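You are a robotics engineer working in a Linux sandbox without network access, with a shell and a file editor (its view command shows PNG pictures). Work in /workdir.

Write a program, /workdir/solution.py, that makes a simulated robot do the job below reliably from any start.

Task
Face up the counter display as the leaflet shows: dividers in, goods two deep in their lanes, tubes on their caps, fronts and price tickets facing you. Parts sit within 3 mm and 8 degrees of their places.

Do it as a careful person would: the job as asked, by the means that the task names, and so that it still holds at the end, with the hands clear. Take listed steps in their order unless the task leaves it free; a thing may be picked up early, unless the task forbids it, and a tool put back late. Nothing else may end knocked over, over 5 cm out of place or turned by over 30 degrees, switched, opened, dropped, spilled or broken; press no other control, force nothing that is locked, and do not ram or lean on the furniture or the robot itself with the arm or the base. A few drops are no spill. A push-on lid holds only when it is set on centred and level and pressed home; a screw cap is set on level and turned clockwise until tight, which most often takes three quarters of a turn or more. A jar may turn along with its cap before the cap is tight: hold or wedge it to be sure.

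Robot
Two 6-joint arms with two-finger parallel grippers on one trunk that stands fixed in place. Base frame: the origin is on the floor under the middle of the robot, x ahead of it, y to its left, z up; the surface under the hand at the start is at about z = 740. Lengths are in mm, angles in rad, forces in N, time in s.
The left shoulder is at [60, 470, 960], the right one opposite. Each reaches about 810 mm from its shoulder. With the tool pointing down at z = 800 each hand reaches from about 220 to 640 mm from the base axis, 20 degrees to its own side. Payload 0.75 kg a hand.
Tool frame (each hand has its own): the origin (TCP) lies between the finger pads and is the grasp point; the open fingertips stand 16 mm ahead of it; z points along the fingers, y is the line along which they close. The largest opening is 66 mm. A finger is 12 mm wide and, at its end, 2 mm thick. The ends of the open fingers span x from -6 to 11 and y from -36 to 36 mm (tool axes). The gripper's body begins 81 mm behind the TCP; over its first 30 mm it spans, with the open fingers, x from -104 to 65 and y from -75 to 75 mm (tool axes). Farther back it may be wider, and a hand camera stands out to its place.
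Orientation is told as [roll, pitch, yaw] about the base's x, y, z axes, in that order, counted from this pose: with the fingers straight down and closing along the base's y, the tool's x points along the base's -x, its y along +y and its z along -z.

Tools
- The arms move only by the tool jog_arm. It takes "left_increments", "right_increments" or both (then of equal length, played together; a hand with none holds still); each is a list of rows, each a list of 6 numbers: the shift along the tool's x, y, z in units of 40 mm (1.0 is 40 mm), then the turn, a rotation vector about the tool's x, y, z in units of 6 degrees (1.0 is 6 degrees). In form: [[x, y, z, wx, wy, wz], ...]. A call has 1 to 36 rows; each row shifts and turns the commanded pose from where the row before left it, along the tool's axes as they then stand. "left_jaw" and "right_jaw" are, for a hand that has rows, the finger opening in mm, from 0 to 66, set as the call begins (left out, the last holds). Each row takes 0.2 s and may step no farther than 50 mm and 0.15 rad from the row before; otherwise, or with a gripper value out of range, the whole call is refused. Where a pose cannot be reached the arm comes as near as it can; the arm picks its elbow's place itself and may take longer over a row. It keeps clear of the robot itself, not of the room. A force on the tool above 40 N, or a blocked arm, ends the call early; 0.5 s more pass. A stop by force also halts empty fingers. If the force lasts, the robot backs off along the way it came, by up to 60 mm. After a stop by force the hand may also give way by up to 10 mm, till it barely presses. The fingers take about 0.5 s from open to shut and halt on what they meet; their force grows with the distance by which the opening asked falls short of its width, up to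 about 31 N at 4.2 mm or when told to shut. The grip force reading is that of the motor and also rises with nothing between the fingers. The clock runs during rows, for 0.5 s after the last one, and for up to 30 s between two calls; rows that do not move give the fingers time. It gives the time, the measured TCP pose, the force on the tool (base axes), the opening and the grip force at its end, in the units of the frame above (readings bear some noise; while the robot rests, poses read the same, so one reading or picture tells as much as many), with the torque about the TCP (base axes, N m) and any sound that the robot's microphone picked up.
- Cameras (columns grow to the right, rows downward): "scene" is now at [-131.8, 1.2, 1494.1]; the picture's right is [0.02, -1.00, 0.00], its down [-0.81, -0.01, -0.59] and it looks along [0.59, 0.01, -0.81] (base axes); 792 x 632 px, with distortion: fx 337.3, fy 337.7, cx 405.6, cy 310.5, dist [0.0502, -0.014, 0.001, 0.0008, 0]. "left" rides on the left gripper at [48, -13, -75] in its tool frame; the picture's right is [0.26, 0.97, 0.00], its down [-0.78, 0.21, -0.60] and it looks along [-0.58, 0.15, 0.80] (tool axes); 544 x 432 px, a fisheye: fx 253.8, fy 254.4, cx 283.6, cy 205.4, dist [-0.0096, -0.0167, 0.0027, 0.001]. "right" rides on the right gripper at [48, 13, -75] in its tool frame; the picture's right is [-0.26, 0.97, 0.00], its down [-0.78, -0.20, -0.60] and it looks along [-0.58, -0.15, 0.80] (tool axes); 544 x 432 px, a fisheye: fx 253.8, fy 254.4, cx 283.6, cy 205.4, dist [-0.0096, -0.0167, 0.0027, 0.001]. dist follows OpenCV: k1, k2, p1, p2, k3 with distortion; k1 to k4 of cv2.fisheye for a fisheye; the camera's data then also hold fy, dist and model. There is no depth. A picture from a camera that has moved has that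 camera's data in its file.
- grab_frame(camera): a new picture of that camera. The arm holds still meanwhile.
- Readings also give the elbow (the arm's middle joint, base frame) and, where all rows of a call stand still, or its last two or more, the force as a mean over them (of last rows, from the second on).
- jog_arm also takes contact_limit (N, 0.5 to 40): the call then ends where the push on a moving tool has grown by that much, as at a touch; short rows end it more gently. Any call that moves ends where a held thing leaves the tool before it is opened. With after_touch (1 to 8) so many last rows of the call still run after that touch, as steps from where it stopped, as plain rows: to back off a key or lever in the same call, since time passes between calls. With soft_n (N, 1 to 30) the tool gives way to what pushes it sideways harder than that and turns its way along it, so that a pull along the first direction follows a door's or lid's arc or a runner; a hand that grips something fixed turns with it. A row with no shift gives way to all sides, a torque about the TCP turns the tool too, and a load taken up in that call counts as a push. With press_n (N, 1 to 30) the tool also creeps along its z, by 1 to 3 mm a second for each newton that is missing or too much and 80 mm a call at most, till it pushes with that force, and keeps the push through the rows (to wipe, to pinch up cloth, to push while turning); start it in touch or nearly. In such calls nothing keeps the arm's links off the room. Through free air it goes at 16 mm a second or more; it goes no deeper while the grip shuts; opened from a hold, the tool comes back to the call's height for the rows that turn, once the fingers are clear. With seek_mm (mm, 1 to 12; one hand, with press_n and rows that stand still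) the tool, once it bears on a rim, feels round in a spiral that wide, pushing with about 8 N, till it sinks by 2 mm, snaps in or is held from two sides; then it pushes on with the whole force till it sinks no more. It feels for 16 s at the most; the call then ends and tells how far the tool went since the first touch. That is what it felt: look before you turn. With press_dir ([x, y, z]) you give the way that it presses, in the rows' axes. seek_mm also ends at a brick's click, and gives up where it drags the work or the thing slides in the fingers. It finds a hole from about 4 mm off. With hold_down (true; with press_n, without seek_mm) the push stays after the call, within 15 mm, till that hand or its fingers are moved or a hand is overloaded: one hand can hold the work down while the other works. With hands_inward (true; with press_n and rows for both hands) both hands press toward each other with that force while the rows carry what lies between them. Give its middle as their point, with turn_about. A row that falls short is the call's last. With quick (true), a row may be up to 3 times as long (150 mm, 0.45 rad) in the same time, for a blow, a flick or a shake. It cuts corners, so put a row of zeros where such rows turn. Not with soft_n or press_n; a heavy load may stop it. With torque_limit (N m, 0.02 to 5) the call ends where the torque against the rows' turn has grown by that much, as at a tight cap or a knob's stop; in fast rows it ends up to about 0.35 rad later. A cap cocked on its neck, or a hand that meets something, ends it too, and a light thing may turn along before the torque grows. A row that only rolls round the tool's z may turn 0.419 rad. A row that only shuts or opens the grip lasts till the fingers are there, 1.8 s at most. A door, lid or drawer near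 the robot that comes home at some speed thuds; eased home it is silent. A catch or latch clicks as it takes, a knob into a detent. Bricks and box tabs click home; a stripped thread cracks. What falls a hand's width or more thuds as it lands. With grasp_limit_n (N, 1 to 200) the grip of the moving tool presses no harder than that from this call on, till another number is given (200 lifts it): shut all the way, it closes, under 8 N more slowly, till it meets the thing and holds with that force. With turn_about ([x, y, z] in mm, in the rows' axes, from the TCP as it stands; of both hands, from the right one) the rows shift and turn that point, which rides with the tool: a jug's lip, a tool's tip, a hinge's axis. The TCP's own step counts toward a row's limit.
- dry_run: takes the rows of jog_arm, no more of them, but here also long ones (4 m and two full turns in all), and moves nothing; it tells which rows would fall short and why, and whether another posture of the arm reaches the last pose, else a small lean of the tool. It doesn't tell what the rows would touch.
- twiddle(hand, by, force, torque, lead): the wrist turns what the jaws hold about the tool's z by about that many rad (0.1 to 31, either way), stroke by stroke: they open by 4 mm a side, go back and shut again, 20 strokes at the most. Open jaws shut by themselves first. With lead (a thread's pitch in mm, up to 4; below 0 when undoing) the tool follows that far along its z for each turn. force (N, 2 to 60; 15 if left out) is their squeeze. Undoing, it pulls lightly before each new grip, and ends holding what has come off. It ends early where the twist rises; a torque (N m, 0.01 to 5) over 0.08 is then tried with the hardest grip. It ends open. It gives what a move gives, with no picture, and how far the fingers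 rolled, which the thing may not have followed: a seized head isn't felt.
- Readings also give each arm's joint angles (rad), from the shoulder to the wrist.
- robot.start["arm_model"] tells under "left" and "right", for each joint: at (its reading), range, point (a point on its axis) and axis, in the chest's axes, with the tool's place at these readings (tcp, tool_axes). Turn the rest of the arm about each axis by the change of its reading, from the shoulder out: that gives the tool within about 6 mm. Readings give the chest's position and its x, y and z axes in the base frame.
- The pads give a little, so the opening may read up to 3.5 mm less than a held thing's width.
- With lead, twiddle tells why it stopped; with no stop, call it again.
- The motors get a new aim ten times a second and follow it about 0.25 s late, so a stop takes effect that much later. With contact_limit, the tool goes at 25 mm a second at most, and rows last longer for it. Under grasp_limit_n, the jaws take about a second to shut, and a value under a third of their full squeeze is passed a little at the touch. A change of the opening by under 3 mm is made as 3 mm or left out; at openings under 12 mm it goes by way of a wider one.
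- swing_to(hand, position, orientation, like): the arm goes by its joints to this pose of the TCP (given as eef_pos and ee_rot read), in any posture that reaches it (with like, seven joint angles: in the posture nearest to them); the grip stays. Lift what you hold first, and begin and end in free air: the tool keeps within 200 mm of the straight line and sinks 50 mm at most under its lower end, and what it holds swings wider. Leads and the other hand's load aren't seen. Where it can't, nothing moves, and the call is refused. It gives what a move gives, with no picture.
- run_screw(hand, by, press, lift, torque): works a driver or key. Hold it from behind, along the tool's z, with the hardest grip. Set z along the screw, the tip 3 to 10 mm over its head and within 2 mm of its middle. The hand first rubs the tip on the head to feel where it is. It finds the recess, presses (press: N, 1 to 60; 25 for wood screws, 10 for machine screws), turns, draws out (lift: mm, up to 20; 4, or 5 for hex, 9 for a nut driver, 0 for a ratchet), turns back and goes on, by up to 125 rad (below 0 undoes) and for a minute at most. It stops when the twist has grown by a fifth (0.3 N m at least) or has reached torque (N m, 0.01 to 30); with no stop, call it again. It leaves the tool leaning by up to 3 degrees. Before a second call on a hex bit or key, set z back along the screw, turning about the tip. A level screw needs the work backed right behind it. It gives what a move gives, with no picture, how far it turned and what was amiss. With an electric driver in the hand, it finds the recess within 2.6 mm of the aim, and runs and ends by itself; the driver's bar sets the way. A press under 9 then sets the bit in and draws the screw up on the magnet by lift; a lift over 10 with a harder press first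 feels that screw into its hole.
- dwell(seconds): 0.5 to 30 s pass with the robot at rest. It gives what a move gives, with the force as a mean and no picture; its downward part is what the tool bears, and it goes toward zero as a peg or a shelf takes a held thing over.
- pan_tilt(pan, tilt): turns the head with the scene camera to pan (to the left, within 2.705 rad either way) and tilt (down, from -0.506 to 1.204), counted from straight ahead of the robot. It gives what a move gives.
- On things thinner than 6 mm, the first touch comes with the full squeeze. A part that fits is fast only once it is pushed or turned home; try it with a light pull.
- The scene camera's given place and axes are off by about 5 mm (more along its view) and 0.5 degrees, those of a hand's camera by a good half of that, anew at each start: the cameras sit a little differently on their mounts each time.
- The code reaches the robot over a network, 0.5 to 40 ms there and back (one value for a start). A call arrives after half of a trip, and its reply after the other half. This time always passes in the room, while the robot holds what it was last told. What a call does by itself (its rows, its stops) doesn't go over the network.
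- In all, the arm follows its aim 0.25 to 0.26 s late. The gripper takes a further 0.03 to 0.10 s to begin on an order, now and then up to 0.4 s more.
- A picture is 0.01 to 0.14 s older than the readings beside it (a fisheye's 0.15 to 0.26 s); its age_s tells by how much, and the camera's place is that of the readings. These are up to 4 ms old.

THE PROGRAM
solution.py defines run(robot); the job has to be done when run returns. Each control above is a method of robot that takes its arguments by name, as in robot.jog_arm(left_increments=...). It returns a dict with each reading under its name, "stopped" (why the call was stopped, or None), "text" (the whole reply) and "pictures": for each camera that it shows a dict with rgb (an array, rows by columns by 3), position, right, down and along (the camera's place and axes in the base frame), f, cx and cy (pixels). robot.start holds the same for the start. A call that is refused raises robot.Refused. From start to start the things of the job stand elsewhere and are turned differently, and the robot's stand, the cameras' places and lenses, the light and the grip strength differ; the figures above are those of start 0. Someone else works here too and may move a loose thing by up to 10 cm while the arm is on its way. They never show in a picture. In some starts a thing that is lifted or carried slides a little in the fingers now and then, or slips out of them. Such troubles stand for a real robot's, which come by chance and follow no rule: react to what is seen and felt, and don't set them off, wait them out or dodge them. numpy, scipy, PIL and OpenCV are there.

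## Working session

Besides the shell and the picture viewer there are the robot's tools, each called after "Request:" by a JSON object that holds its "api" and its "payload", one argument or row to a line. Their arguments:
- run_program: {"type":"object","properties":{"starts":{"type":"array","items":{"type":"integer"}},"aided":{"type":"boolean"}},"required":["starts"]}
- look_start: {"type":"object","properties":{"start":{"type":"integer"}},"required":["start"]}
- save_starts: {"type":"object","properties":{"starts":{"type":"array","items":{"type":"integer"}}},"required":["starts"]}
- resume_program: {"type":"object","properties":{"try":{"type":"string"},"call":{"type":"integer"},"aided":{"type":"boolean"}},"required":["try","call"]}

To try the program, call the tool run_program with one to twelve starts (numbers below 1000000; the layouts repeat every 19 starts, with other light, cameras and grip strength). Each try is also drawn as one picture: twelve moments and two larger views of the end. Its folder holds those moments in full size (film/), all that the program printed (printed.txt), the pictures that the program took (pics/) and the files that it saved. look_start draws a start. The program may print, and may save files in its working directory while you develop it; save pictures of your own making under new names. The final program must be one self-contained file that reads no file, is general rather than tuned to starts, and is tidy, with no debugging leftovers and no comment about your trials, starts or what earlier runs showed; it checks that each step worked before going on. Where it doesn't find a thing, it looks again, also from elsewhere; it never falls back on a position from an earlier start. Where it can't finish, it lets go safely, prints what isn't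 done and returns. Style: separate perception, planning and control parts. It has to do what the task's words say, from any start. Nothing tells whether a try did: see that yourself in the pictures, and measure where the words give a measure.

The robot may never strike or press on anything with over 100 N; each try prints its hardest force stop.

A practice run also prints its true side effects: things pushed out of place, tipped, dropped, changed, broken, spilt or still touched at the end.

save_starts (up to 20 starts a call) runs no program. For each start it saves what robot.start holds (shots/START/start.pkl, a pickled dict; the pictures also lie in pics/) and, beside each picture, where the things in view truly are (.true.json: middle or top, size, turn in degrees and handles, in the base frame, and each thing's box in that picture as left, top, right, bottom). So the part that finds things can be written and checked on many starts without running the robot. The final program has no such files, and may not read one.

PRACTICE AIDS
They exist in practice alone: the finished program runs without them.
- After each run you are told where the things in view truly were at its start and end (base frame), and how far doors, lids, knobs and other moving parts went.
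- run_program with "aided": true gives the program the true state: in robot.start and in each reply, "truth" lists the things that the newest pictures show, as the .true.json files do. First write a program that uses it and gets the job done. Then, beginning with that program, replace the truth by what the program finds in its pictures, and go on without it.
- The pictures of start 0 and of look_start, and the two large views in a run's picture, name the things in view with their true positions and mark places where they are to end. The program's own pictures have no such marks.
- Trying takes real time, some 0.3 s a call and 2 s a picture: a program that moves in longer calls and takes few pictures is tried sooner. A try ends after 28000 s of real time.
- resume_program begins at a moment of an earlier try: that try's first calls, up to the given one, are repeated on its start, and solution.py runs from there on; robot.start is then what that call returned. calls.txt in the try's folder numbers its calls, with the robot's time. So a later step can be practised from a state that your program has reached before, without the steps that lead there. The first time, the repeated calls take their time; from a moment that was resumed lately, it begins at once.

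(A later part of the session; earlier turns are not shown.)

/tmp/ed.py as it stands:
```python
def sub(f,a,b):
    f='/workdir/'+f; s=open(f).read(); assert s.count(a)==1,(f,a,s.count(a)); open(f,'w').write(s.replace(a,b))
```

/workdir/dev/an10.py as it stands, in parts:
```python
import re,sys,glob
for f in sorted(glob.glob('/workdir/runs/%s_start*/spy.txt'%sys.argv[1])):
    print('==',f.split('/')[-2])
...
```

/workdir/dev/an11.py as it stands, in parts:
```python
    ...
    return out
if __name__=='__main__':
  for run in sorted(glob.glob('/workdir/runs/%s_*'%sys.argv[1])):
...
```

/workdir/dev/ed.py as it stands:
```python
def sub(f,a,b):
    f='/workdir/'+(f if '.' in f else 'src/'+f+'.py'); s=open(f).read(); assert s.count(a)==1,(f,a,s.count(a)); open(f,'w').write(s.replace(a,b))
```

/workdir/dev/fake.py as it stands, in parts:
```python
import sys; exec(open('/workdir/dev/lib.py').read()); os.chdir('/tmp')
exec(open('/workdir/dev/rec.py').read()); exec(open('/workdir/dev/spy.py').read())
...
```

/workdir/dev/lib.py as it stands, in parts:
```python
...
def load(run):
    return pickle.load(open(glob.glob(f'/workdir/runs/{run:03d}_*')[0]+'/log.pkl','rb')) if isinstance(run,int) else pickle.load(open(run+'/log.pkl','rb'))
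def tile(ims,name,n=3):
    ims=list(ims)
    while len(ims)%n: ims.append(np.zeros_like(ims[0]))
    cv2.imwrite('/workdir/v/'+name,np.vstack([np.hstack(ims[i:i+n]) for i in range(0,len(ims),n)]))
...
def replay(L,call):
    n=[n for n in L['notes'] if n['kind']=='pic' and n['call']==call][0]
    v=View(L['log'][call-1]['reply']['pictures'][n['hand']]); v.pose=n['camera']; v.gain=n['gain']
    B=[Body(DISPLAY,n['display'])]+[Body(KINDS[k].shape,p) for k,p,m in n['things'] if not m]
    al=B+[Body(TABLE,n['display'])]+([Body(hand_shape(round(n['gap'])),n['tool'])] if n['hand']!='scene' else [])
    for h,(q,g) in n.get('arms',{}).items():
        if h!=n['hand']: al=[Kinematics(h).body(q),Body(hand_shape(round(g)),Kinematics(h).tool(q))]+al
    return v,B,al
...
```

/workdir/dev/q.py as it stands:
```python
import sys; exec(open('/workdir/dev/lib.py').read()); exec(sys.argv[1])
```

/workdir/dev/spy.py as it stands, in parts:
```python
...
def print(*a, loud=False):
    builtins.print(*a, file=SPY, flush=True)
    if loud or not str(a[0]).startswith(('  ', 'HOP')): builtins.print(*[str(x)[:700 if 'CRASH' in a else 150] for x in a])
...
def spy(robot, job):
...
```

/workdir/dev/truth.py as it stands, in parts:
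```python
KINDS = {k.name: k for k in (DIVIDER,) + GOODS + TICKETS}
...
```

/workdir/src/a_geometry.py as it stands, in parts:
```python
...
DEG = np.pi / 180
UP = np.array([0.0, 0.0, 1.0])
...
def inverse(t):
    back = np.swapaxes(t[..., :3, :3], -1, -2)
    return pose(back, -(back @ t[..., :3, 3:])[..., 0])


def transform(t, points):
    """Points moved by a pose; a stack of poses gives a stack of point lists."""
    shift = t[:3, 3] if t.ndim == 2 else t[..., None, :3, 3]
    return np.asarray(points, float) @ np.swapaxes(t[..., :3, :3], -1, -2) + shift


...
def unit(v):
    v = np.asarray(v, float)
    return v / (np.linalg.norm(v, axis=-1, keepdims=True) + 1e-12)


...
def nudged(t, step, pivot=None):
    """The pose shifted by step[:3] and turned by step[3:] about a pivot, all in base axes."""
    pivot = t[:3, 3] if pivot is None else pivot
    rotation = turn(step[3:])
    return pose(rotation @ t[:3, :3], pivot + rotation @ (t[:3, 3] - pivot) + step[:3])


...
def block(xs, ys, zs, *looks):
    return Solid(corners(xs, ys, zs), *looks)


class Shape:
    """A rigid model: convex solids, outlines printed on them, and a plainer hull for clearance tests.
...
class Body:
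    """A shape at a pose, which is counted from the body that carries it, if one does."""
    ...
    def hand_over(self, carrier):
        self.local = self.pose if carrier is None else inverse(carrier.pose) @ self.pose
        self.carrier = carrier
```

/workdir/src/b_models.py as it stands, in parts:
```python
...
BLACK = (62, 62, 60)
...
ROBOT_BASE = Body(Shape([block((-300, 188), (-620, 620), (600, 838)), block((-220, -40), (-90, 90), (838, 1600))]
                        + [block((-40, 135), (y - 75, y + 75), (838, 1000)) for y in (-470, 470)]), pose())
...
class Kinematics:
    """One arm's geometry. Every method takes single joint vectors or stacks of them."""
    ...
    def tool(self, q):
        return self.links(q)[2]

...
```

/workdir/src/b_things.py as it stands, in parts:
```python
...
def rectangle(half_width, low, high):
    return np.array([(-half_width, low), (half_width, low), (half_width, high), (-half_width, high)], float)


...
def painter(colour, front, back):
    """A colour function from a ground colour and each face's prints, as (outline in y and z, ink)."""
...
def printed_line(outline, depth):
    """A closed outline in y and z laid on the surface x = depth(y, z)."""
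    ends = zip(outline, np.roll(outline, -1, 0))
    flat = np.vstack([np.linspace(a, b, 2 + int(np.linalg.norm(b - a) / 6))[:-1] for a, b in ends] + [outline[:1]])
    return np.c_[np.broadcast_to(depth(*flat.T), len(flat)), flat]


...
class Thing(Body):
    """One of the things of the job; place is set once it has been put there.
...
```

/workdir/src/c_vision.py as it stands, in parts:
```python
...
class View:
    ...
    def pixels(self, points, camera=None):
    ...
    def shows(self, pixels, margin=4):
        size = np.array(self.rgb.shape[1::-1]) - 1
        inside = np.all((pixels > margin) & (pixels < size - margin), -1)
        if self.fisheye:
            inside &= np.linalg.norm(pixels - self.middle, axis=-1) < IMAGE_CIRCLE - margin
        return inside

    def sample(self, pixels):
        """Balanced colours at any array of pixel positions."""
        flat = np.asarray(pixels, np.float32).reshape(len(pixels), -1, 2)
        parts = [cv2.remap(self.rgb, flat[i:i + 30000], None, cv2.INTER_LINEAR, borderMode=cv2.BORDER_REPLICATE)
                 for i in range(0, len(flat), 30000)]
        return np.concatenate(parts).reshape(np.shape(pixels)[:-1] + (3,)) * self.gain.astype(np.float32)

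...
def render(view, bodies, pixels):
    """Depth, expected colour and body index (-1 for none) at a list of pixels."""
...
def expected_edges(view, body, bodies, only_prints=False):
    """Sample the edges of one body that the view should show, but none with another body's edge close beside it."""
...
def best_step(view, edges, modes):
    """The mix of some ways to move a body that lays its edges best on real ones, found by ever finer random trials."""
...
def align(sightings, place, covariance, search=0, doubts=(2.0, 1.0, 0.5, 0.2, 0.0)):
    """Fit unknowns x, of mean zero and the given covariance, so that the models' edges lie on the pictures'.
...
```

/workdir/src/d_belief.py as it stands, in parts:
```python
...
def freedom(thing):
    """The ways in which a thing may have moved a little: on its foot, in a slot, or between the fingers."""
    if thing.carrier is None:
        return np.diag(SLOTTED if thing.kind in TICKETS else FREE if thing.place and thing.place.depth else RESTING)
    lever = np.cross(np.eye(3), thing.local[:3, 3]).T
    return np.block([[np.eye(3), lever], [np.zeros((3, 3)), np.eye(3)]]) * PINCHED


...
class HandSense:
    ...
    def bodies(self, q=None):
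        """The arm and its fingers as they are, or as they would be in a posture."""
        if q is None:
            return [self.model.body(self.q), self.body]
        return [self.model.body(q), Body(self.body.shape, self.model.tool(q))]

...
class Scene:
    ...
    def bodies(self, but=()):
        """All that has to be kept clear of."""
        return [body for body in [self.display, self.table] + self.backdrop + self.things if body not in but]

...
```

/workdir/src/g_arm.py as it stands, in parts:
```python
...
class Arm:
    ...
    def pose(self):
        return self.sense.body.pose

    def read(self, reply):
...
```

View /workdir/v/a.png

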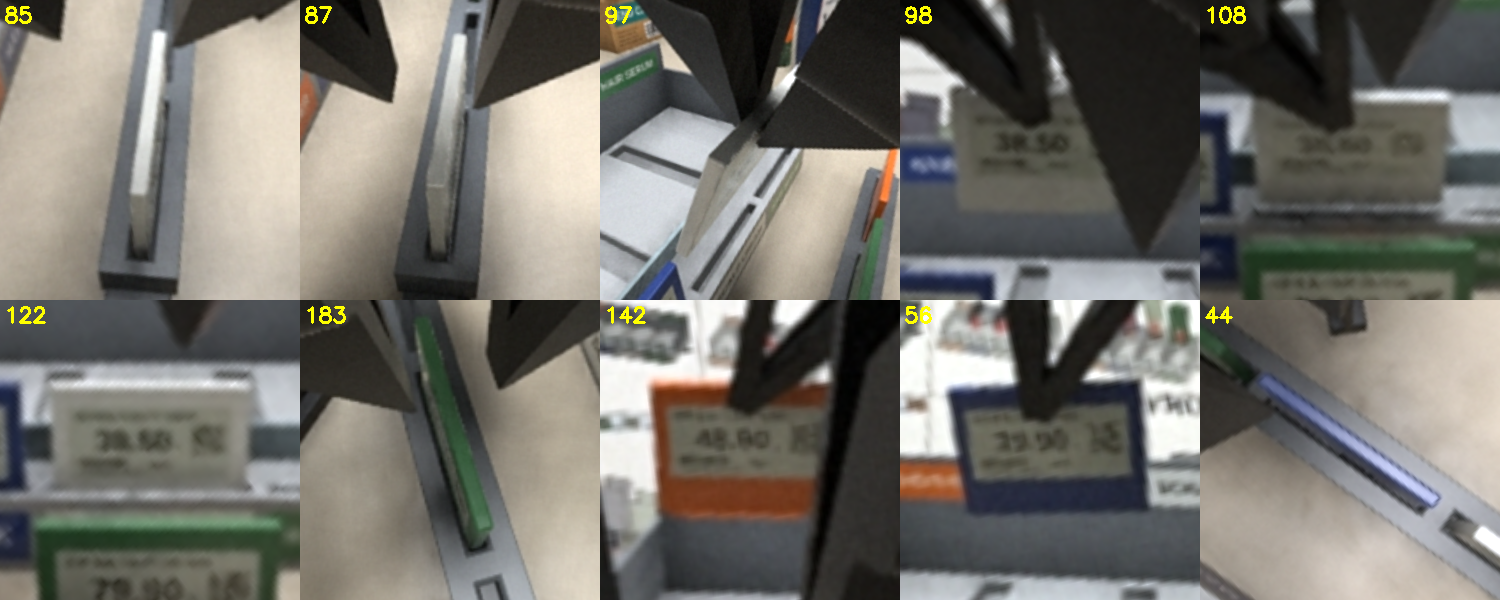

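```bash
cd /workdir/dev && python q.py "
ims=[]
for r,cs in (('019_start4',(184,185,190,209)),('019_start2',(362,363))):
  L=load('/workdir/runs/'+r)
  for c in cs:
    v,B,al=replay(L,c); im=show(v,B,al,1); cv2.putText(im,str(c),(4,22),0,.7,(0,255,255),2); ims.append(im)
tile(ims,'a.png',3)
"; sed -n '/^HOP #138/,/#195/p' ../runs/019_start4/spy.txt | cut -c1-200
```

```text
HOP #138 t=323 blue price ticket  [368. 133.] -> slot 2           (  81   40    0) l h 56 tilt  0 az  90 lift 30 tw 0 lean 18 cost 17.8
  #140 s d 0.0/0.0 [D89]  0.5s
  #141 l d 0.5/0.2 [D85 opt9 *bpt68] err 2.9 -4.7 -7.9 yaw 0.4 tilt 0/6.6 at 3.9 34.5 -3.8 1.9s
  #143 l d 0.1/0.0 [D86 opt11 *bpt65 ld40] err 3.8 -7.0 -7.8 yaw -1.3 tilt 0/15.0 at 6.2 28.7 -3.0 2.7s
  holds: gap 3.7 (width 5.0) grip 33.0
  watcher far 373 az 7 elev 30 across 0.66
  #155 l d 0.8/0.2 [D73 *bpt26] err 3.7 -3.8 -8.6 yaw -5.1 tilt 23/18.5 at 68.9 39.1 106.8 in hand 1.7 0.0 -1.9|-0.0 -0.0 0.0 0.7s
  #156 r d 1.0/0.1 [D96 *bpt92] err 0.7 0.2 0.2 yaw -5.9 tilt 23/23.6 at 66.5 48.7 116.3 in hand -0.8 -1.1 -10.4|-1.7 12.4 2.8 [bpt JUMP 10] 1.4s
  watcher far 410 az 20 elev 21 across 0.72
  #164 l d 1.3/0.3 [D75 *bpt41] err -0.5 -0.3 0.1 yaw -2.6 tilt 19/21.1 at 64.8 50.0 101.8 in hand -1.4 -1.6 -10.8|-1.5 13.1 2.5 0.5s
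  #165 r d 1.1/0.2 [D93] err -0.5 -0.3 0.2 yaw -2.6 tilt 19/21.1 at 64.8 50.0 101.9 in hand -1.4 -1.6 -10.9|-1.5 13.0 2.5 0.4s
  #167 l d 1.4/0.3 [D70 *bpt32 ld49] err -1.6 -1.4 0.3 yaw -2.8 tilt 19/20.9 at 79.6 40.6 42.0 in hand -1.4 -1.6 -10.9|-1.5 13.0 2.5 1.4s
  #168 r d 0.5/0.1 [D91 *bpt90] err -1.8 -1.6 -0.0 yaw -2.8 tilt 19/20.9 at 79.5 40.3 42.6 in hand -1.6 -1.6 -11.5|-1.5 12.8 2.5 0.4s
  #172 l d 0.7/0.2 [D72 *bpt27 ld40] err -0.5 -1.4 0.5 yaw -2.8 tilt 20/21.7 at 83.0 38.6 34.4 in hand -1.6 -1.6 -11.5|-1.5 12.8 2.5 1.3s
  #173 r d 0.5/0.1 [D88 *bpt87] err -0.5 -0.4 0.5 yaw -2.8 tilt 20/21.7 at 83.0 38.6 34.3 in hand -1.6 -1.6 -11.5|-1.5 12.7 2.4 0.5s
  #176 l d 0.4/0.0 [D74 *bpt30 ld39] err -0.7 -1.3 0.7 yaw -2.1 tilt 19/21.5 at 82.7 38.5 29.5 in hand -1.6 -1.6 -11.5|-1.5 12.7 2.4 1.3s
  #177 r d 0.3/0.1 [D90 *bpt86] err -0.7 -0.4 0.6 yaw -2.1 tilt 19/21.5 at 82.7 38.5 29.4 in hand -1.6 -1.6 -11.4|-1.5 12.7 2.4 0.4s
  #180 l d 0.3/0.0 [D73 *bpt31 ld40] err -0.6 -1.5 0.2 yaw -2.8 tilt 19/21.4 at 82.9 39.5 34.0 in hand -1.6 -1.6 -11.4|-1.5 12.7 2.4 1.4s
  #181 r d 0.3/0.0 [D89 *bpt85] err -0.5 -0.5 0.0 yaw -2.8 tilt 19/21.4 at 82.9 39.5 33.8 in hand -1.6 -1.6 -11.3|-1.4 12.8 2.4 0.5s
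  #184 l d 0.2/0.1 [D76 *bpt39 ld39] err -0.9 -0.9 0.4 yaw -1.2 tilt 19/21.4 at 82.5 39.2 29.1 in hand -2.0 -1.5 -11.4|-1.4 13.2 2.4 1.0s
  #185 r d 0.2/0.0 [D83 *bpt73] err -1.0 -0.9 0.5 yaw -1.2 tilt 19/21.3 at 82.4 39.3 29.2 in hand -1.9 -1.5 -11.6|-1.4 13.2 2.4 [ld TURN 34] [ld JUMP 30] 1.7s
  #190 l d 0.1/0.0 [D77 *bpt33 ld21] err -0.6 -0.5 0.5 yaw -2.2 tilt 20/21.4 at 81.8 39.4 33.3 in hand -1.9 -1.5 -11.6|-1.4 13.2 2.4 [ld TURN 135] [ld JUMP 25] 2.2s
  #191 r d 0.2/0.0 [D83 *bpt95 ld38] err -1.6 -0.8 0.8 yaw -2.2 tilt 20/21.4 at 81.8 38.9 33.6 in hand -2.2 -1.4 -11.8|-1.3 12.9 2.4 [ld TURN 135] [ld JUMP 25] 1.6s
  #194 l d 0.2/0.0 [D80 *bpt28 ld16] err -0.5 -1.2 0.6 yaw -2.0 tilt 19/21.4 at 82.9 37.6 29.4 in hand -2.2 -1.4 -11.8|-1.3 12.9 2.4 [ld TURN 45] [ld JUMP 28] 2.3s
  #195 r d 0.1/0.0 [D84 *bpt75 ld20] err -0.5 -0.9 0.6 yaw -2.0 tilt 19/21.3 at 82.9 38.1 29.3 in hand -2.0 -1.4 -11.8|-1.3 13.1 2.3 [ld TURN 60] [ld JUMP 20] 1.9s
```

View /workdir/v/a.png

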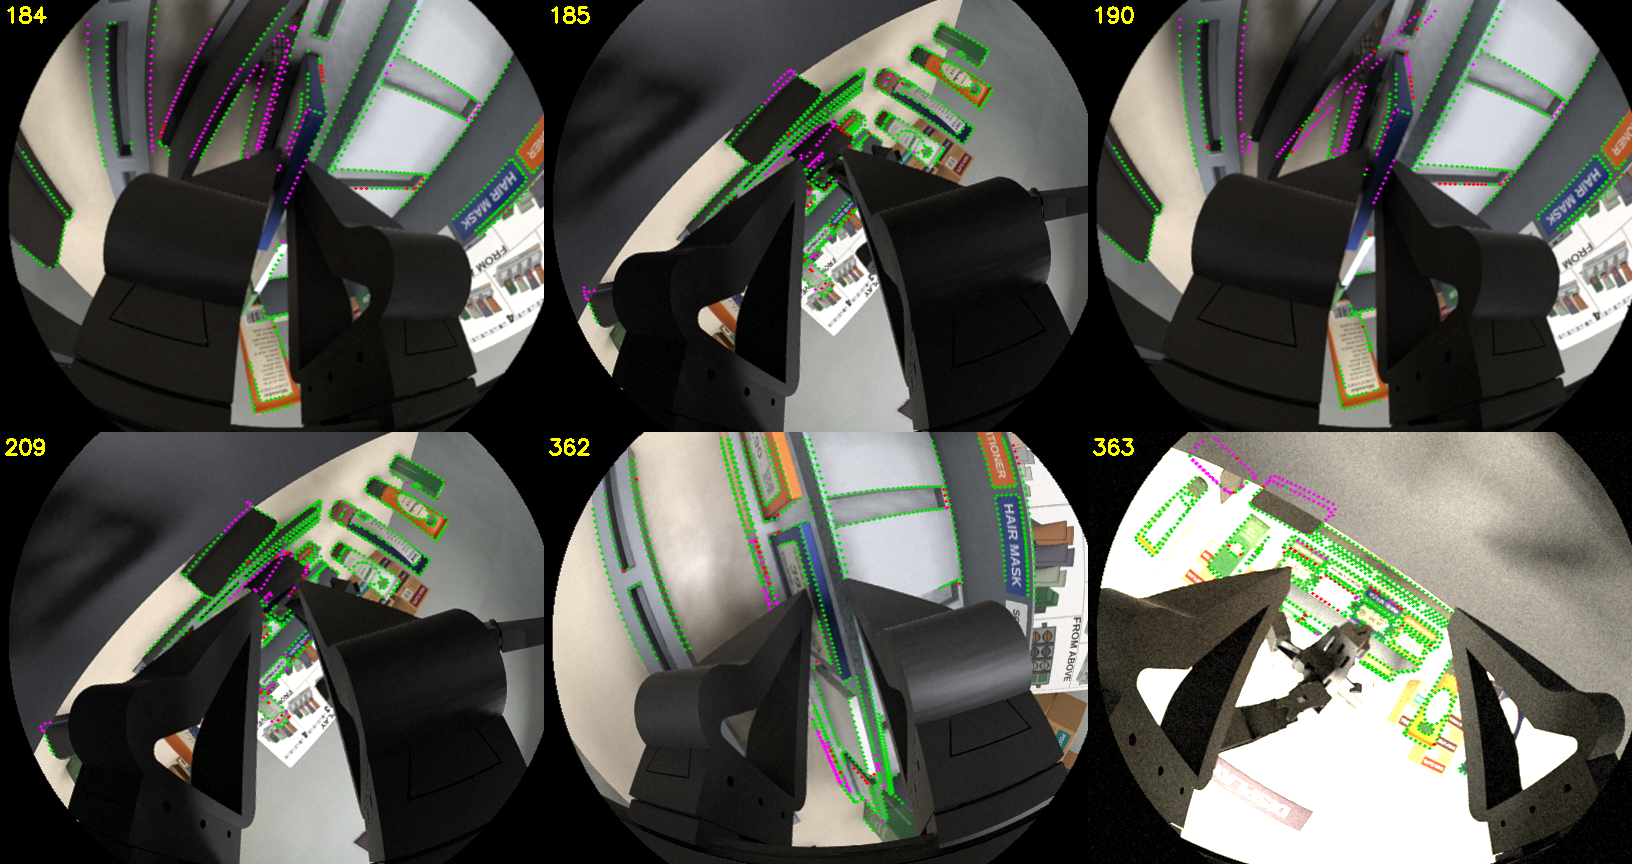

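```bash
cd /workdir/dev && python q.py "
ims=[]
for s in (0,2,3,4,5):
  L=load('/workdir/runs/019_start%d'%s)
  G={h:[(n['call'],n['gain'].mean()) for n in L['notes'] if n['kind']=='pic' and n['hand']==h] for h in SIDES}
  for h in G: g=np.array(G[h]); print(s,h,np.percentile(g[:,1],[0,10,50,90,100]), g[g[:,1]>1.6*np.median(g[:,1]),0][:20])
L=load('/workdir/runs/019_start2')
v,B,al=replay(L,363); print(v.gain); ims.append(v.rgb[:,:,::-1].astype(np.uint8))
px=v.grid(1).reshape(-1,2); d,c,o=render(v,al,px); ims.append(np.clip(c.reshape(432,544,3)[:,:,::-1],0,255).astype(np.uint8))
v,B,al=replay(L,360) if 0 else replay(L,366); ims.append(v.rgb[:,:,::-1].astype(np.uint8))
tile(ims,'a.png',3)
"
```

```text
0 left [1.03 1.12 1.21 1.33 1.39] []
0 right [1.05 1.09 1.17 1.3  1.36] []
2 left [1.05 1.09 1.15 2.36 2.91] [350. 355. 359. 363. 366. 369.]
2 right [0.88 0.97 1.05 1.16 1.26] []
3 left [0.94 1.   1.08 1.23 1.52] []
3 right [0.94 1.02 1.1  1.18 1.24] []
4 left [1.11 1.23 1.31 1.44 1.55] []
4 right [1.09 1.2  1.3  1.38 1.53] []
5 left [1.06 1.11 1.2  1.29 1.33] []
5 right [1.07 1.13 1.18 1.25 1.36] []
[3.08 2.93 2.66]
```

View /workdir/v/a.png

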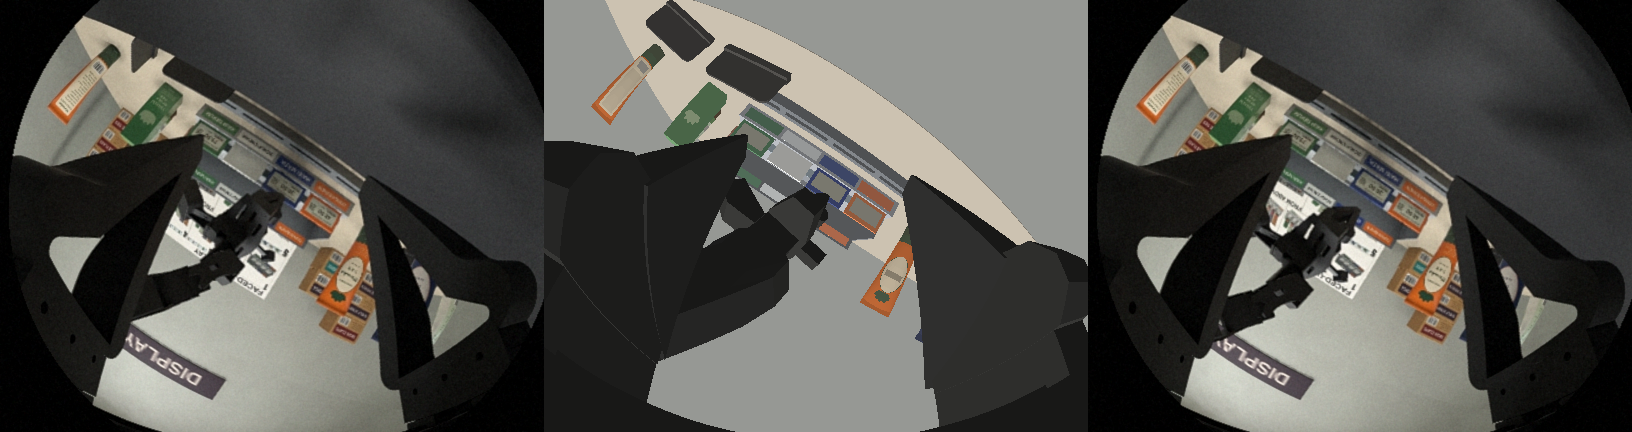

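```bash
cd /workdir/dev && python q.py "
ims=[]
for s,cs in ((2,(363,)),(4,(185,209)),(0,(56,98,195))):
  L=load('/workdir/runs/019_start%d'%s)
  for c in cs:
    v,B,al=replay(L,c); im=np.clip(v.rgb[:,:,::-1]*1.6,0,255).astype(np.uint8).copy()
    for x,z,col in ((188,838,(0,255,255)),(178,830,(0,0,255))):
      for p in v.pixels(np.c_[np.full(120,x),np.linspace(-600,600,120),np.full(120,z)]): cv2.circle(im,tuple(np.rint(p).astype(int)),1,col,-1)
    print(v.pose[:3,3], np.median(v.rgb[30:60,380:420].reshape(-1,3),0))
    ims.append(im)
tile(ims,'a.png',3)
"
```

```text
[  24.88 -147.72  927.06] [61. 62. 63.]
[ 77.06   7.97 938.47] [83.  85.  63.5]
[ 77.43   7.8  938.81] [88. 90. 67.]
[159.25 -62.45 916.88] [62. 57. 47.]
[139.48 -89.64 930.15] [114.5  99.   81. ]
[ 121.97 -148.9   939.33] [54. 53. 52.]
```

View /workdir/v/a.png

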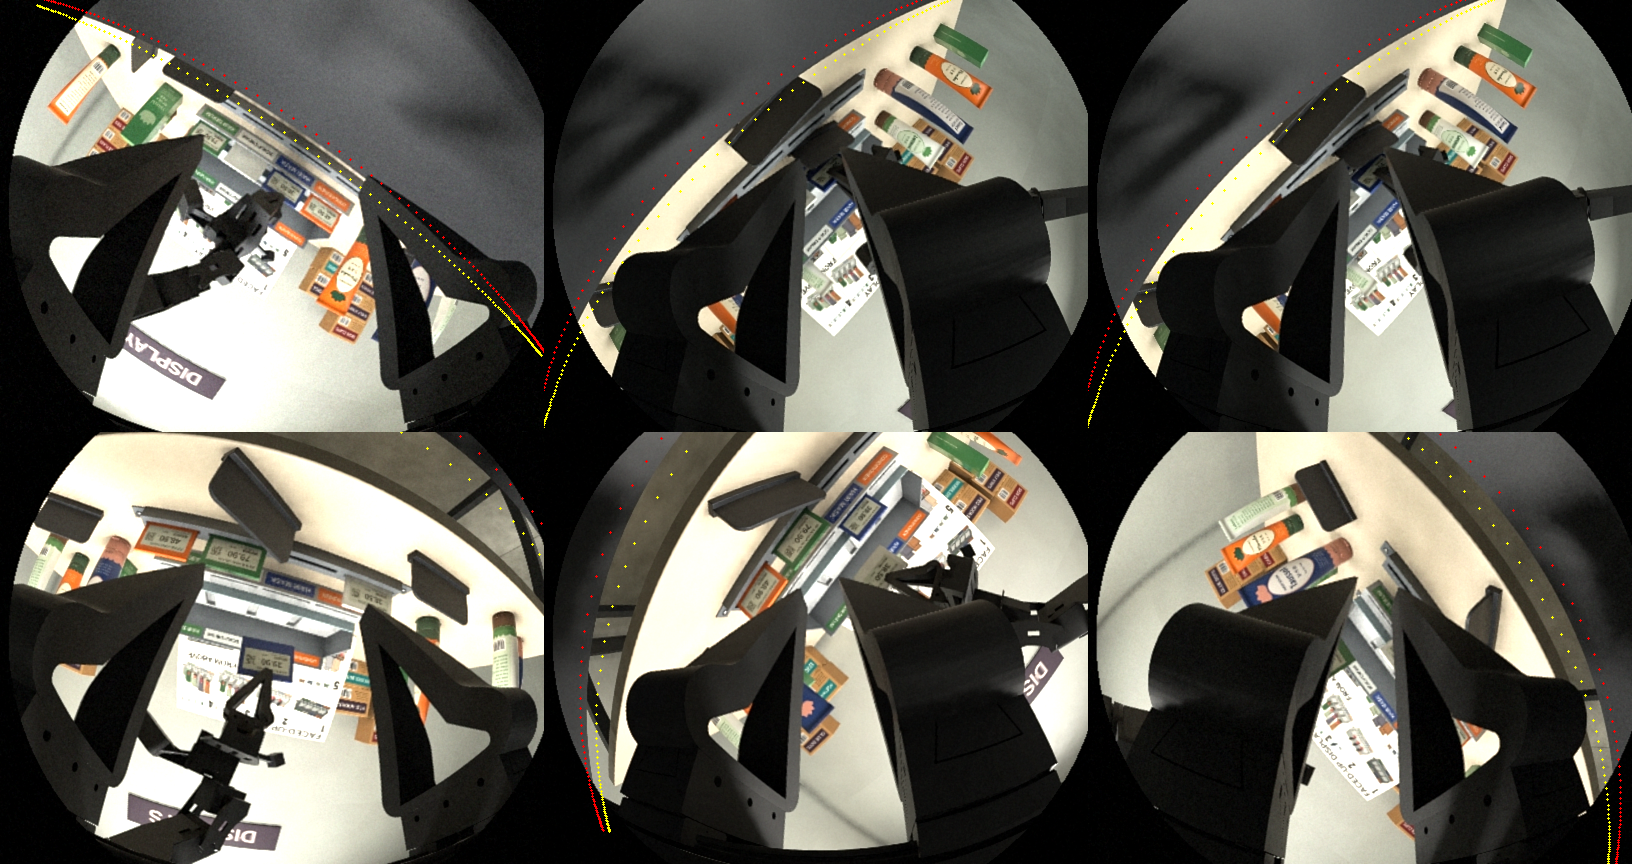

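```bash
cd /workdir/dev && cat ed.py truth.py rec.py | head -80
```

```text
def sub(f,a,b):
    f='/workdir/'+(f if '.' in f else 'src/'+f+'.py'); s=open(f).read(); assert s.count(a)==1,(f,a,s.count(a)); open(f,'w').write(s.replace(a,b))


KINDS = {k.name: k for k in (DIVIDER,) + GOODS + TICKETS}
def true_pose(t):
    return standing(*t['centre'][:2], t['foot_top_z'][0] if 'foot_top_z' in t else t['centre'][2] - t['size'][2] / 2, (t['yaw'] + 90) * DEG)
def fill_from_truth(scene, truth, rng, noise=1.0):
    b = [t for t in truth if t['name'] == 'blue price ticket'][0]['centre']
    scene.display.local = standing(b[0], 50 * round((b[1] - 42.5) / 50), 740); scene.belief.reset(scene.display, 2 * RESTING * [1, 1, 1, 1, 1, .1])
    scene.backdrop = scene.backdrop[:1]; scene.things = []
    for t in truth:
        if t['name'] == 'leaflet':
            scene.backdrop.append(Body(LEAFLET, true_pose(t)))
        elif t['name'] in KINDS:
            k = KINDS[t['name']]; scene.things.append(Thing(k.shape, pose(), kind=k, confirmed=True, facing=np.array([1e4,0]))); scene.settle(scene.things[-1], nudged(true_pose(t), rng.normal(size=6) * RESTING * noise), 2.5)


class Recorder:
    def __init__(self, robot):
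        self._r, self.log, self.start, self.Refused = robot, [], robot.start, robot.Refused
        self.notes = []
    def __getattr__(self, name):
        f = getattr(self._r, name)
        def call(**kw):
            e = dict(name=name, kw=kw); self.log.append(e)
            try: e['reply'] = f(**kw)
            except self.Refused as x:
                e['refused'] = str(x); print('REFUSED', name, x); raise
            if e['reply'].get('stopped'): print('STOPPED', len(self.log), name, e['reply']['stopped'])
            return e['reply']
        return call
    def note(self, **kw):
        self.notes.append(dict(call=len(self.log), **kw))
    def save(self):
        import pickle
        pickle.dump(dict(start=self.start, log=self.log, notes=self.notes), open('log.pkl', 'wb'))
np.set_printoptions(precision=2, suppress=True, linewidth=170)
```

```bash
cd /workdir/dev && cat > an14.py <<'E'
exec(open('/workdir/dev/lib.py').read())
rows={}
for s in (0,2,3,4,5):
    L=load('/workdir/runs/019_start%d'%s)
    for n in L['notes']:
        if n['kind']!='pic' or n['hand']=='scene' or n['gain'].mean()>1.6: continue
        for i,(k,p,m) in enumerate(n['things'][:4]):
            if m or n['seen'].get(i,0)<.55: continue
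            v,B,al=replay(L,n['call']); d=unit(transform(inverse(p),v.pose[:3,3])-[0,0,26])
            if d[0]>-.6: continue
            b=[b for b in B if b.shape is KINDS[k].shape][0]
            for name,pts in (('frame',[(-2.5,y,z) for y,z in ((32,30),(-32,30),(20,48),(-20,48),(20,12),(-20,12))]),('screen',[(-2.5,y,z) for y,z in ((26,19),(-15,19),(-24,19),(-24,41),(26,28))])):
                P=transform(p,pts); px=v.pixels(P); dep,c,o=render(v,al,px); ok=(o==al.index(b))&v.shows(px)
                if ok.any(): rows.setdefault((k,name,'held' if p[2,3]>765 else 'rest'),[]).append(np.median(v.sample(px[ok]),0)/0.6)
for k in sorted(rows): print(k,len(rows[k]),np.median(rows[k],0),np.percentile(np.mean(rows[k],1),[10,90]))
E
python an14.py
```

```text
('blue price ticket', 'frame', 'held') 41 [47.01 55.73 83.1 ] [33.59 73.4 ]
('blue price ticket', 'frame', 'rest') 126 [ 62.52  77.17 116.37] [66.72 99.28]
('blue price ticket', 'screen', 'held') 41 [163.86 163.23 146.82] [106.44 178.41]
('blue price ticket', 'screen', 'rest') 126 [172.1  174.27 157.24] [139.29 205.26]
('green price ticket', 'frame', 'held') 21 [ 82.74 107.11  73.81] [76.62 99.84]
('green price ticket', 'frame', 'rest') 121 [ 77.56 106.43  71.19] [ 59.03 119.11]
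('green price ticket', 'screen', 'held') 21 [193.65 191.94 164.5 ] [166.72 216.31]
('green price ticket', 'screen', 'rest') 121 [163.13 167.11 147.64] [122.32 219.39]
('orange price ticket', 'frame', 'held') 13 [179.06  89.8   45.81] [ 93.15 139.44]
('orange price ticket', 'frame', 'rest') 139 [233.03 116.29  64.39] [112.91 162.06]
('orange price ticket', 'screen', 'held') 13 [184.8  177.65 154.71] [137.09 203.07]
('orange price ticket', 'screen', 'rest') 139 [190.99 186.96 163.04] [139.08 221.07]
('white price ticket', 'frame', 'held') 14 [172.58 168.71 152.54] [153.06 222.53]
('white price ticket', 'frame', 'rest') 39 [236.89 235.1  223.38] [182.98 257.77]
('white price ticket', 'screen', 'held') 14 [163.4  162.61 141.88] [139.91 206.18]
('white price ticket', 'screen', 'rest') 39 [194.25 194.81 179.94] [138.83 206.88]
```

```bash
cd /workdir/dev && cat > /tmp/e.py <<'E'
from ed import sub
sub('b_models','''ROBOT_BASE = Body(Shape([block((-300, 188), (-620, 620), (600, 838)), block((-220, -40), (-90, 90), (838, 1600))]
                        + [block((-40, 135), (y - 75, y + 75), (838, 1000)) for y in (-470, 470)]), pose())''',
'''ROBOT_BASE = Body(Shape([block(*spans, BLACK, False) for spans in [
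    ((-300, 188), (-620, 620), (600, 838)), ((-220, -40), (-90, 90), (838, 1600)),
    ((-40, 135), (-545, -395), (838, 1000)), ((-40, 135), (395, 545), (838, 1000))]], motley=True), pose())''')
sub('d_belief','''        return self.bodies([*but] + [thing for thing in self.things if thing.missing])''',
'''        return self.bodies([*but] + [thing for thing in self.things if thing.missing]) + [ROBOT_BASE]''')
sub('b_things','''def ticket_shape(colour):
    screen = rectangle(29, 16, 44)
    return Shape([block((-2.5, 2.5), (-35, 35), (0, 52), painter(colour, [(screen, (200, 198, 182))], []))],
                 marks=[printed_line(screen, lambda y, z: -2.5)])''',
'''def ticket_shape(colour):
    """A ticket's screen stands out only against a coloured frame."""
    screen = rectangle(29, 16, 44)
    return Shape([block((-2.5, 2.5), (-35, 35), (0, 52), painter(colour, [(screen, (200, 198, 182))], []))],
                 marks=[printed_line(screen, lambda y, z: -2.5)] if np.ptp(colour) > 30 else ())''')
sub('b_things','("white", (255, 255, 250))','("white", (240, 238, 228))')
E
python /tmp/e.py
cat > an15.py <<'E'
exec(open('/workdir/dev/lib.py').read())
import re
def cases(run,held=True):
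    for d in sorted(glob.glob('/workdir/runs/%s_start*'%run)):
        L=load(d); txt=open(d+'/spy.txt').read(); holder=None
        for line in txt.split('\n'):
            if line.startswith('HOP'): name=' '.join(re.match(r'HOP \S+ \S+ ([a-z ]+)',line).group(1).split()); holder=re.search(r'\) ([lr]) h',line).group(1)
            m=re.match(r'  #(\d+) ([lr]) .* err (\S+) (\S+) (\S+) yaw (\S+) tilt (\S+)/(\S+) at (\S+) (\S+) (\S+)',line)
            if not m or m.group(2)==holder or ('in hand' in line)!=held: continue
            e=list(map(float,m.groups()[2:]))
            if np.linalg.norm(e[:3])>1.5 or abs(e[3])>1.5 or abs(e[4]-e[5])>2: continue
            c=int(m.group(1)); n=[n for n in L['notes'] if n['kind']=='pic' and n['call']==c][0]
            if n['gain'].mean()>1.7 or n['gap']<40: continue
            v,B,al=replay(L,c); D=B[0]; al=al+[ROBOT_BASE]
            b=min([b for b in B if b.shape is KINDS[name].shape],key=lambda b:np.linalg.norm((inverse(D.pose)@b.pose)[:3,3]-e[6:9]))
            t=Thing(b.shape,b.local,kind=KINDS[name]); al.remove(b)
            if held:
                h={'l':'left','r':'right'}[holder]; t.hand_over(Body(None,Kinematics(h).tool(n['arms'][h][0])))
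            yield d[-1]+'#%d'%c,v,t,al
def support(view,t,al,spread=0.3):
    o=t.local; m=freedom(t)*spread
    def place(x): t.local=nudged(o,x)
    f=align([(view,[t],al+[t])],place,m@m.T,0,(2.2,1,.4,0,0)); return f.support[t],f.count[t]
if __name__=='__main__':
    rng=np.random.default_rng(1)
    for k,(tag,v,t,al) in enumerate(cases('019')):
        if k%2: continue
        o=t.local; c0=t.centre; out=[]; R=t.carrier.pose[:3,:3]; down=unit((R.T@-UP)*[1,0,1])
        for slide,rot in ((0,0),(5,3),(5,-4),(6,13),(10,-8)):
            t.local=nudged(o,np.r_[-slide*down,0,rot*DEG,0],np.zeros(3)); s0,n0=support(v,t,al,1); e0=np.linalg.norm(t.centre-c0)
            start=t.local; modes=freedom(t); bodies=al+[t]
            step=best_step(v,expected_edges(v,t,bodies),12*modes*[1,0,1,0,1,0]); t.local=nudged(start,step); s1,n1=support(v,t,al,1.5)
            out.append('%2.0f/%3.1f>%2.0f/%3.1f'%(99*s0,e0,99*s1,np.linalg.norm(t.centre-c0)))
        print(tag.ljust(6),t.kind.name[0],n0,' | '.join(out))
E
time python an15.py
```

```text
0#56   b 62 98/0.0>98/0.1 | 46/4.9>98/0.3 | 49/4.8>97/0.2 | 27/9.1>98/0.3 | 18/11.1>97/0.2
0#65   b 53 93/0.1>92/0.1 | 41/5.3>91/0.3 | 34/4.8>92/0.3 | 15/9.5>91/0.3 | 15/10.5>91/0.2
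2#94   o 52 99/0.0>99/0.1 | 41/5.0>99/0.2 | 30/5.1>99/0.2 | 13/9.3>99/0.1 |  3/11.1>99/0.1
2#103  o 43 96/0.2>96/0.3 | 50/4.8>97/0.8 | 32/5.2>96/0.7 | 15/9.4>96/0.6 |  9/11.1>97/0.8
2#138  g 54 95/0.1>95/0.0 | 56/2.6>95/0.2 | 53/6.9>96/0.3 | 37/7.1>95/0.2 | 25/14.2>94/0.1
2#147  g 47 92/0.1>92/0.3 | 55/3.2>94/0.4 | 42/6.6>92/0.3 | 41/6.9>89/0.4 | 16/13.8>94/0.2
2#181  l 54 75/0.2>78/0.9 | 26/4.4>79/0.6 | 26/4.5>79/0.4 | 17/8.1>80/0.5 |  5/10.4>70/0.6
3#61   w 49 51/0.4>49/0.7 | 35/4.9>52/2.6 | 37/5.2>49/2.0 | 16/8.7>48/1.5 | 25/10.7>46/1.7
4#50   w 57 54/0.2>43/4.5 | 43/5.2>42/3.1 | 29/5.3>44/4.5 | 26/9.7>50/10.1 | 30/11.3>47/9.7
4#58   w 50 57/0.2>60/0.8 | 38/5.0>54/1.7 | 33/5.3>58/1.1 | 22/9.5>55/1.0 | 23/11.1>53/2.4
5#56   b 50 90/0.2>88/0.1 | 47/5.2>89/0.1 | 43/4.9>89/0.1 | 18/9.3>89/0.3 | 14/10.9>89/0.1
5#93   w 56 72/0.2>64/0.5 | 48/5.6>69/0.5 | 40/4.8>71/0.5 | 36/10.4>70/0.5 | 29/11.2>72/0.4
5#100  w 46 60/0.2>59/1.2 | 49/5.5>45/4.2 | 34/5.1>51/5.3 | 35/10.5>51/3.7 | 32/11.1>47/2.9
5#134  o 49 96/0.1>99/0.1 | 46/5.1>97/0.1 | 33/5.0>97/0.2 | 11/9.6>97/0.1 | 18/11.1>97/0.3
5#142  o 42 97/0.1>96/0.2 | 43/4.9>97/0.2 | 32/5.4>97/0.2 | 18/9.5>97/0.2 | 13/10.9>96/0.3
5#174  g 53 97/0.0>97/0.1 | 45/4.8>97/0.1 | 44/5.3>97/0.1 | 27/9.8>97/0.0 | 27/11.6>97/0.1
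5#182  g 50 87/0.3>83/0.6 | 55/4.7>72/2.4 | 56/5.0>69/2.9 | 34/9.5>74/1.6 | 15/11.5>70/2.5Traceback (most recent call last):
  File "/tmp/e.py", line 2, in <module>
    sub('b_models','''ROBOT_BASE = Body(Shape([block((-300, 188), (-620, 620), (600, 838)), block((-220, -40), (-90, 90), (838, 1600))]
    ~~~^^^^^^^^^^^^^^^^^^^^^^^^^^^^^^^^^^^^^^^^^^^^^^^^^^^^^^^^^^^^^^^^^^^^^^^^^^^^^^^^^^^^^^^^^^^^^^^^^^^^^^^^^^^^^^^^^^^^^^^^^^^^^^^^
                            + [block((-40, 135), (y - 75, y + 75), (838, 1000)) for y in (-470, 470)]), pose())''',
                            ^^^^^^^^^^^^^^^^^^^^^^^^^^^^^^^^^^^^^^^^^^^^^^^^^^^^^^^^^^^^^^^^^^^^^^^^^^^^^^^^^^^^^^^
    '''ROBOT_BASE = Body(Shape([block(*spans, BLACK, False) for spans in [
    ^^^^^^^^^^^^^^^^^^^^^^^^^^^^^^^^^^^^^^^^^^^^^^^^^^^^^^^^^^^^^^^^^^^^^^
        ((-300, 188), (-620, 620), (600, 838)), ((-220, -40), (-90, 90), (838, 1600)),
        ^^^^^^^^^^^^^^^^^^^^^^^^^^^^^^^^^^^^^^^^^^^^^^^^^^^^^^^^^^^^^^^^^^^^^^^^^^^^^^
        ((-40, 135), (-545, -395), (838, 1000)), ((-40, 135), (395, 545), (838, 1000))]], motley=True), pose())''')
        ^^^^^^^^^^^^^^^^^^^^^^^^^^^^^^^^^^^^^^^^^^^^^^^^^^^^^^^^^^^^^^^^^^^^^^^^^^^^^^^^^^^^^^^^^^^^^^^^^^^^^^^^^^^
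  File "/tmp/ed.py", line 2, in sub
    f='/workdir/'+f; s=open(f).read(); assert s.count(a)==1,(f,a,s.count(a)); open(f,'w').write(s.replace(a,b))
                       ~~~~^^^
FileNotFoundError: [Errno 2] No such file or directory: '/workdir/b_models'

real	0m6.154s
user	0m6.082s
sys	0m0.272s
```

```bash
cd /workdir/dev && rm /tmp/ed.py && cp /tmp/e.py e_.py && python e_.py && sed -i 's/if k%2: continue/if t.kind.name[0]!="w": continue/' an15.py && python an15.py
```

```text
3#61   w 29 60/0.4>61/0.9 | 45/4.9>74/2.9 | 46/5.2>57/1.7 |  5/8.9>61/1.6 | 15/10.9>54/1.9
3#65   w 29 72/0.1>72/0.2 | 51/5.0>52/2.6 | 30/5.1>74/0.6 | 11/8.7>28/6.3 | 15/10.8>46/16.6
4#50   w 31 68/0.2>49/7.2 | 56/5.1>51/7.2 | 29/5.1>56/3.8 | 16/9.9>52/8.0 | 11/11.0>53/8.6
4#53   w 31 92/0.2>92/1.4 | 46/4.8>91/1.2 | 38/5.2>90/0.6 | 24/9.6>86/0.9 | 17/11.0>92/1.3
4#58   w 31 91/0.2>91/0.5 | 42/5.0>89/1.4 | 42/5.2>81/1.3 | 15/9.6>86/1.0 | 11/11.2>91/1.2
5#93   w 35 83/0.2>83/1.1 | 46/5.2>84/0.9 | 42/5.0>79/1.3 | 24/10.5>88/0.9 | 18/10.7>29/4.2
5#96   w 32 79/0.2>81/1.0 | 39/5.2>74/0.9 | 47/4.9>75/1.1 | 19/10.4>73/0.4 |  6/10.8>74/0.9
5#100  w 30 87/0.2>83/1.2 | 46/5.3>74/2.3 | 33/4.9>68/3.0 | 24/10.5>65/3.6 | 14/11.0>68/3.0
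5#104  w 30 77/0.1>74/0.5 | 42/5.2>76/0.9 | 26/5.1>81/0.4 | 12/10.4>53/3.3 |  5/10.8>75/2.2
```

```bash
cd /workdir/dev && cat > an16.py <<'E'
exec(open('/workdir/dev/lib.py').read())
acc={}
y,z=np.meshgrid(np.arange(40,-40,-.2),np.arange(56,-4,-.2)); P=np.stack([0*y-2.5,y,z],-1)
for s in (0,2,3,4,5):
    L=load('/workdir/runs/019_start%d'%s)
    for n in L['notes']:
        if n['kind']!='pic' or n['hand']=='scene' or n['gain'].mean()>1.6: continue
        for i,(k,p,m) in enumerate(n['things'][:4]):
            if m or n['seen'].get(i,0)<(.6 if i==2 else .85): continue
            e=transform(inverse(p),n['camera'][:3,3])-[0,0,26]; d=unit(e); res=np.linalg.norm(e)/-d[0]
            if d[0]>-.3 or res>420: continue
            v,B,al=replay(L,n['call']); acc.setdefault(k,[]).append((res,v.sample(v.pixels(transform(p,P)))))
ims=[]
for k in sorted(acc):
    a=sorted(acc[k],key=lambda t:t[0])[:14]; print(k,len(acc[k]),[int(t[0]) for t in a]); m=np.median([t[1] for t in a],0)
    im=np.clip(m[:,:,::-1]*1.5,0,255).astype(np.uint8).copy()
    for yy in range(-30,31,10): cv2.line(im,(int((40-yy)*5),0),(int((40-yy)*5),12),(0,255,255))
    for zz in range(0,51,10): cv2.line(im,(0,int((56-zz)*5)),(12,int((56-zz)*5)),(0,255,255))
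    ims.append(im)
    if k[0]=='w':
        g=m.mean(-1)/.6; f=lambda y0,y1,z0,z1:g[(y<y0)&(y>y1)&(z>z0)&(z<z1)].mean().round()
        print('digits',f(19,-8,26,33),'qr',f(-16,-26,25,35),'line',f(24,5,19.5,22),'top',f(24,-10,38,41),'blank',f(-16,-26,17,22))
tile(ims,'a.png',4)
E
python an16.py
```

```text
blue price ticket 61 [150, 178, 196, 210, 222, 272, 287, 289, 312, 312, 320, 321, 334, 335]
green price ticket 67 [201, 252, 321, 328, 339, 339, 339, 339, 339, 340, 340, 340, 349, 364]
orange price ticket 73 [235, 263, 279, 283, 310, 318, 324, 339, 339, 347, 348, 356, 363, 363]
white price ticket 12 [320, 391, 393, 396, 398, 400, 415, 416, 416, 416, 416, 417]
digits 142.0 qr 147.0 line 129.0 top 151.0 blank 158.0
```

View /workdir/v/a.png

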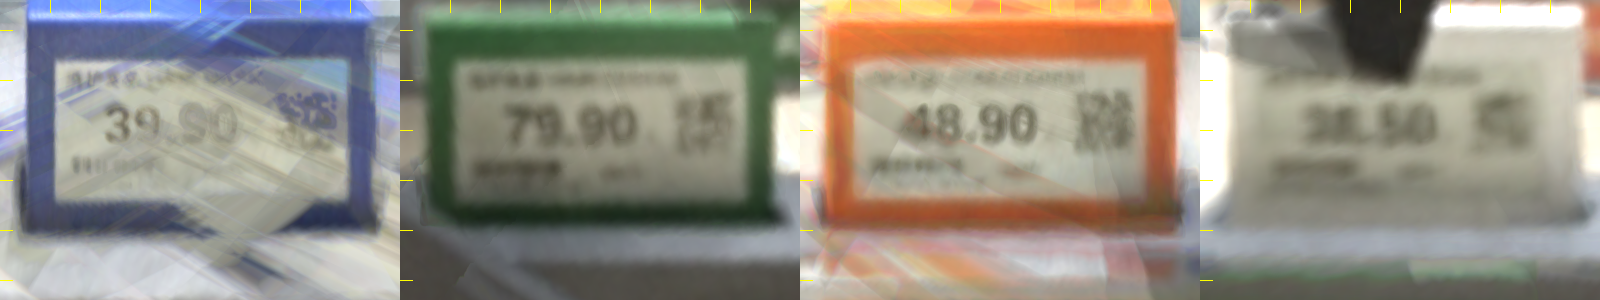

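```bash
cd /workdir/dev && cat > e_.py <<'E'
from ed import sub
sub('b_things','''    """A ticket's screen stands out only against a coloured frame."""
    screen = rectangle(29, 16, 44)
    return Shape([block((-2.5, 2.5), (-35, 35), (0, 52), painter(colour, [(screen, (200, 198, 182))], []))],
                 marks=[printed_line(screen, lambda y, z: -2.5)] if np.ptp(colour) > 30 else ())''',
'''    """The screen stands out against a coloured frame; on a white ticket only the price and the code do."""
    screen, price, code = rectangle(29, 16, 44), rectangle(13, 27, 35.5) + (5.8, 0), rectangle(5.7, 25.5, 37.5) - (20.7, 0)
    prints = [(screen, (200, 198, 182))] if np.ptp(colour) > 30 else [(outline, (170, 168, 155)) for outline in (price, code)]
    return Shape([block((-2.5, 2.5), (-35, 35), (0, 52), painter(colour, prints, []))],
                 marks=[printed_line(outline, lambda y, z: -2.5) for outline, _ in prints])''')
sub('b_things','("white", (240, 238, 228))','("white", (225, 223, 212))')
E
python e_.py && python an15.py
```

```text
3#61   w 39 71/0.6>69/1.0 | 48/4.7>64/2.9 | 41/5.2>68/1.6 | 16/9.0>64/1.5 | 23/11.0>68/1.5
3#65   w 40 76/0.0>77/0.1 | 38/5.1>76/0.1 | 29/5.2>77/0.3 | 10/8.7>75/0.2 | 19/10.7>77/0.0
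4#50   w 49 78/0.1>80/0.6 | 51/5.2>57/4.5 | 39/4.9>80/0.4 | 21/9.9>45/6.8 | 22/10.7>53/8.2
4#53   w 45 88/0.2>88/0.4 | 48/4.8>88/0.4 | 42/5.0>88/0.4 | 30/9.7>88/0.3 | 26/11.0>86/0.8
4#58   w 43 87/0.0>88/0.1 | 43/5.0>87/0.6 | 42/5.0>86/0.5 | 24/9.7>87/0.5 | 25/11.2>87/0.9
5#93   w 49 87/0.2>86/0.8 | 43/5.3>86/0.8 | 42/4.7>88/0.7 | 26/10.7>91/0.4 | 26/10.7>86/0.9
5#96   w 44 81/0.3>79/0.6 | 42/5.5>77/0.9 | 45/4.9>74/0.9 | 30/10.4>72/1.0 | 18/10.7>76/1.3
5#100  w 42 88/0.2>80/1.2 | 48/5.6>70/2.0 | 34/4.8>75/1.6 | 38/10.4>64/1.7 | 24/10.9>77/1.8
5#104  w 41 81/0.2>83/0.1 | 43/5.4>76/0.9 | 29/5.1>78/0.5 | 25/10.4>78/0.7 | 13/10.7>75/1.0
```

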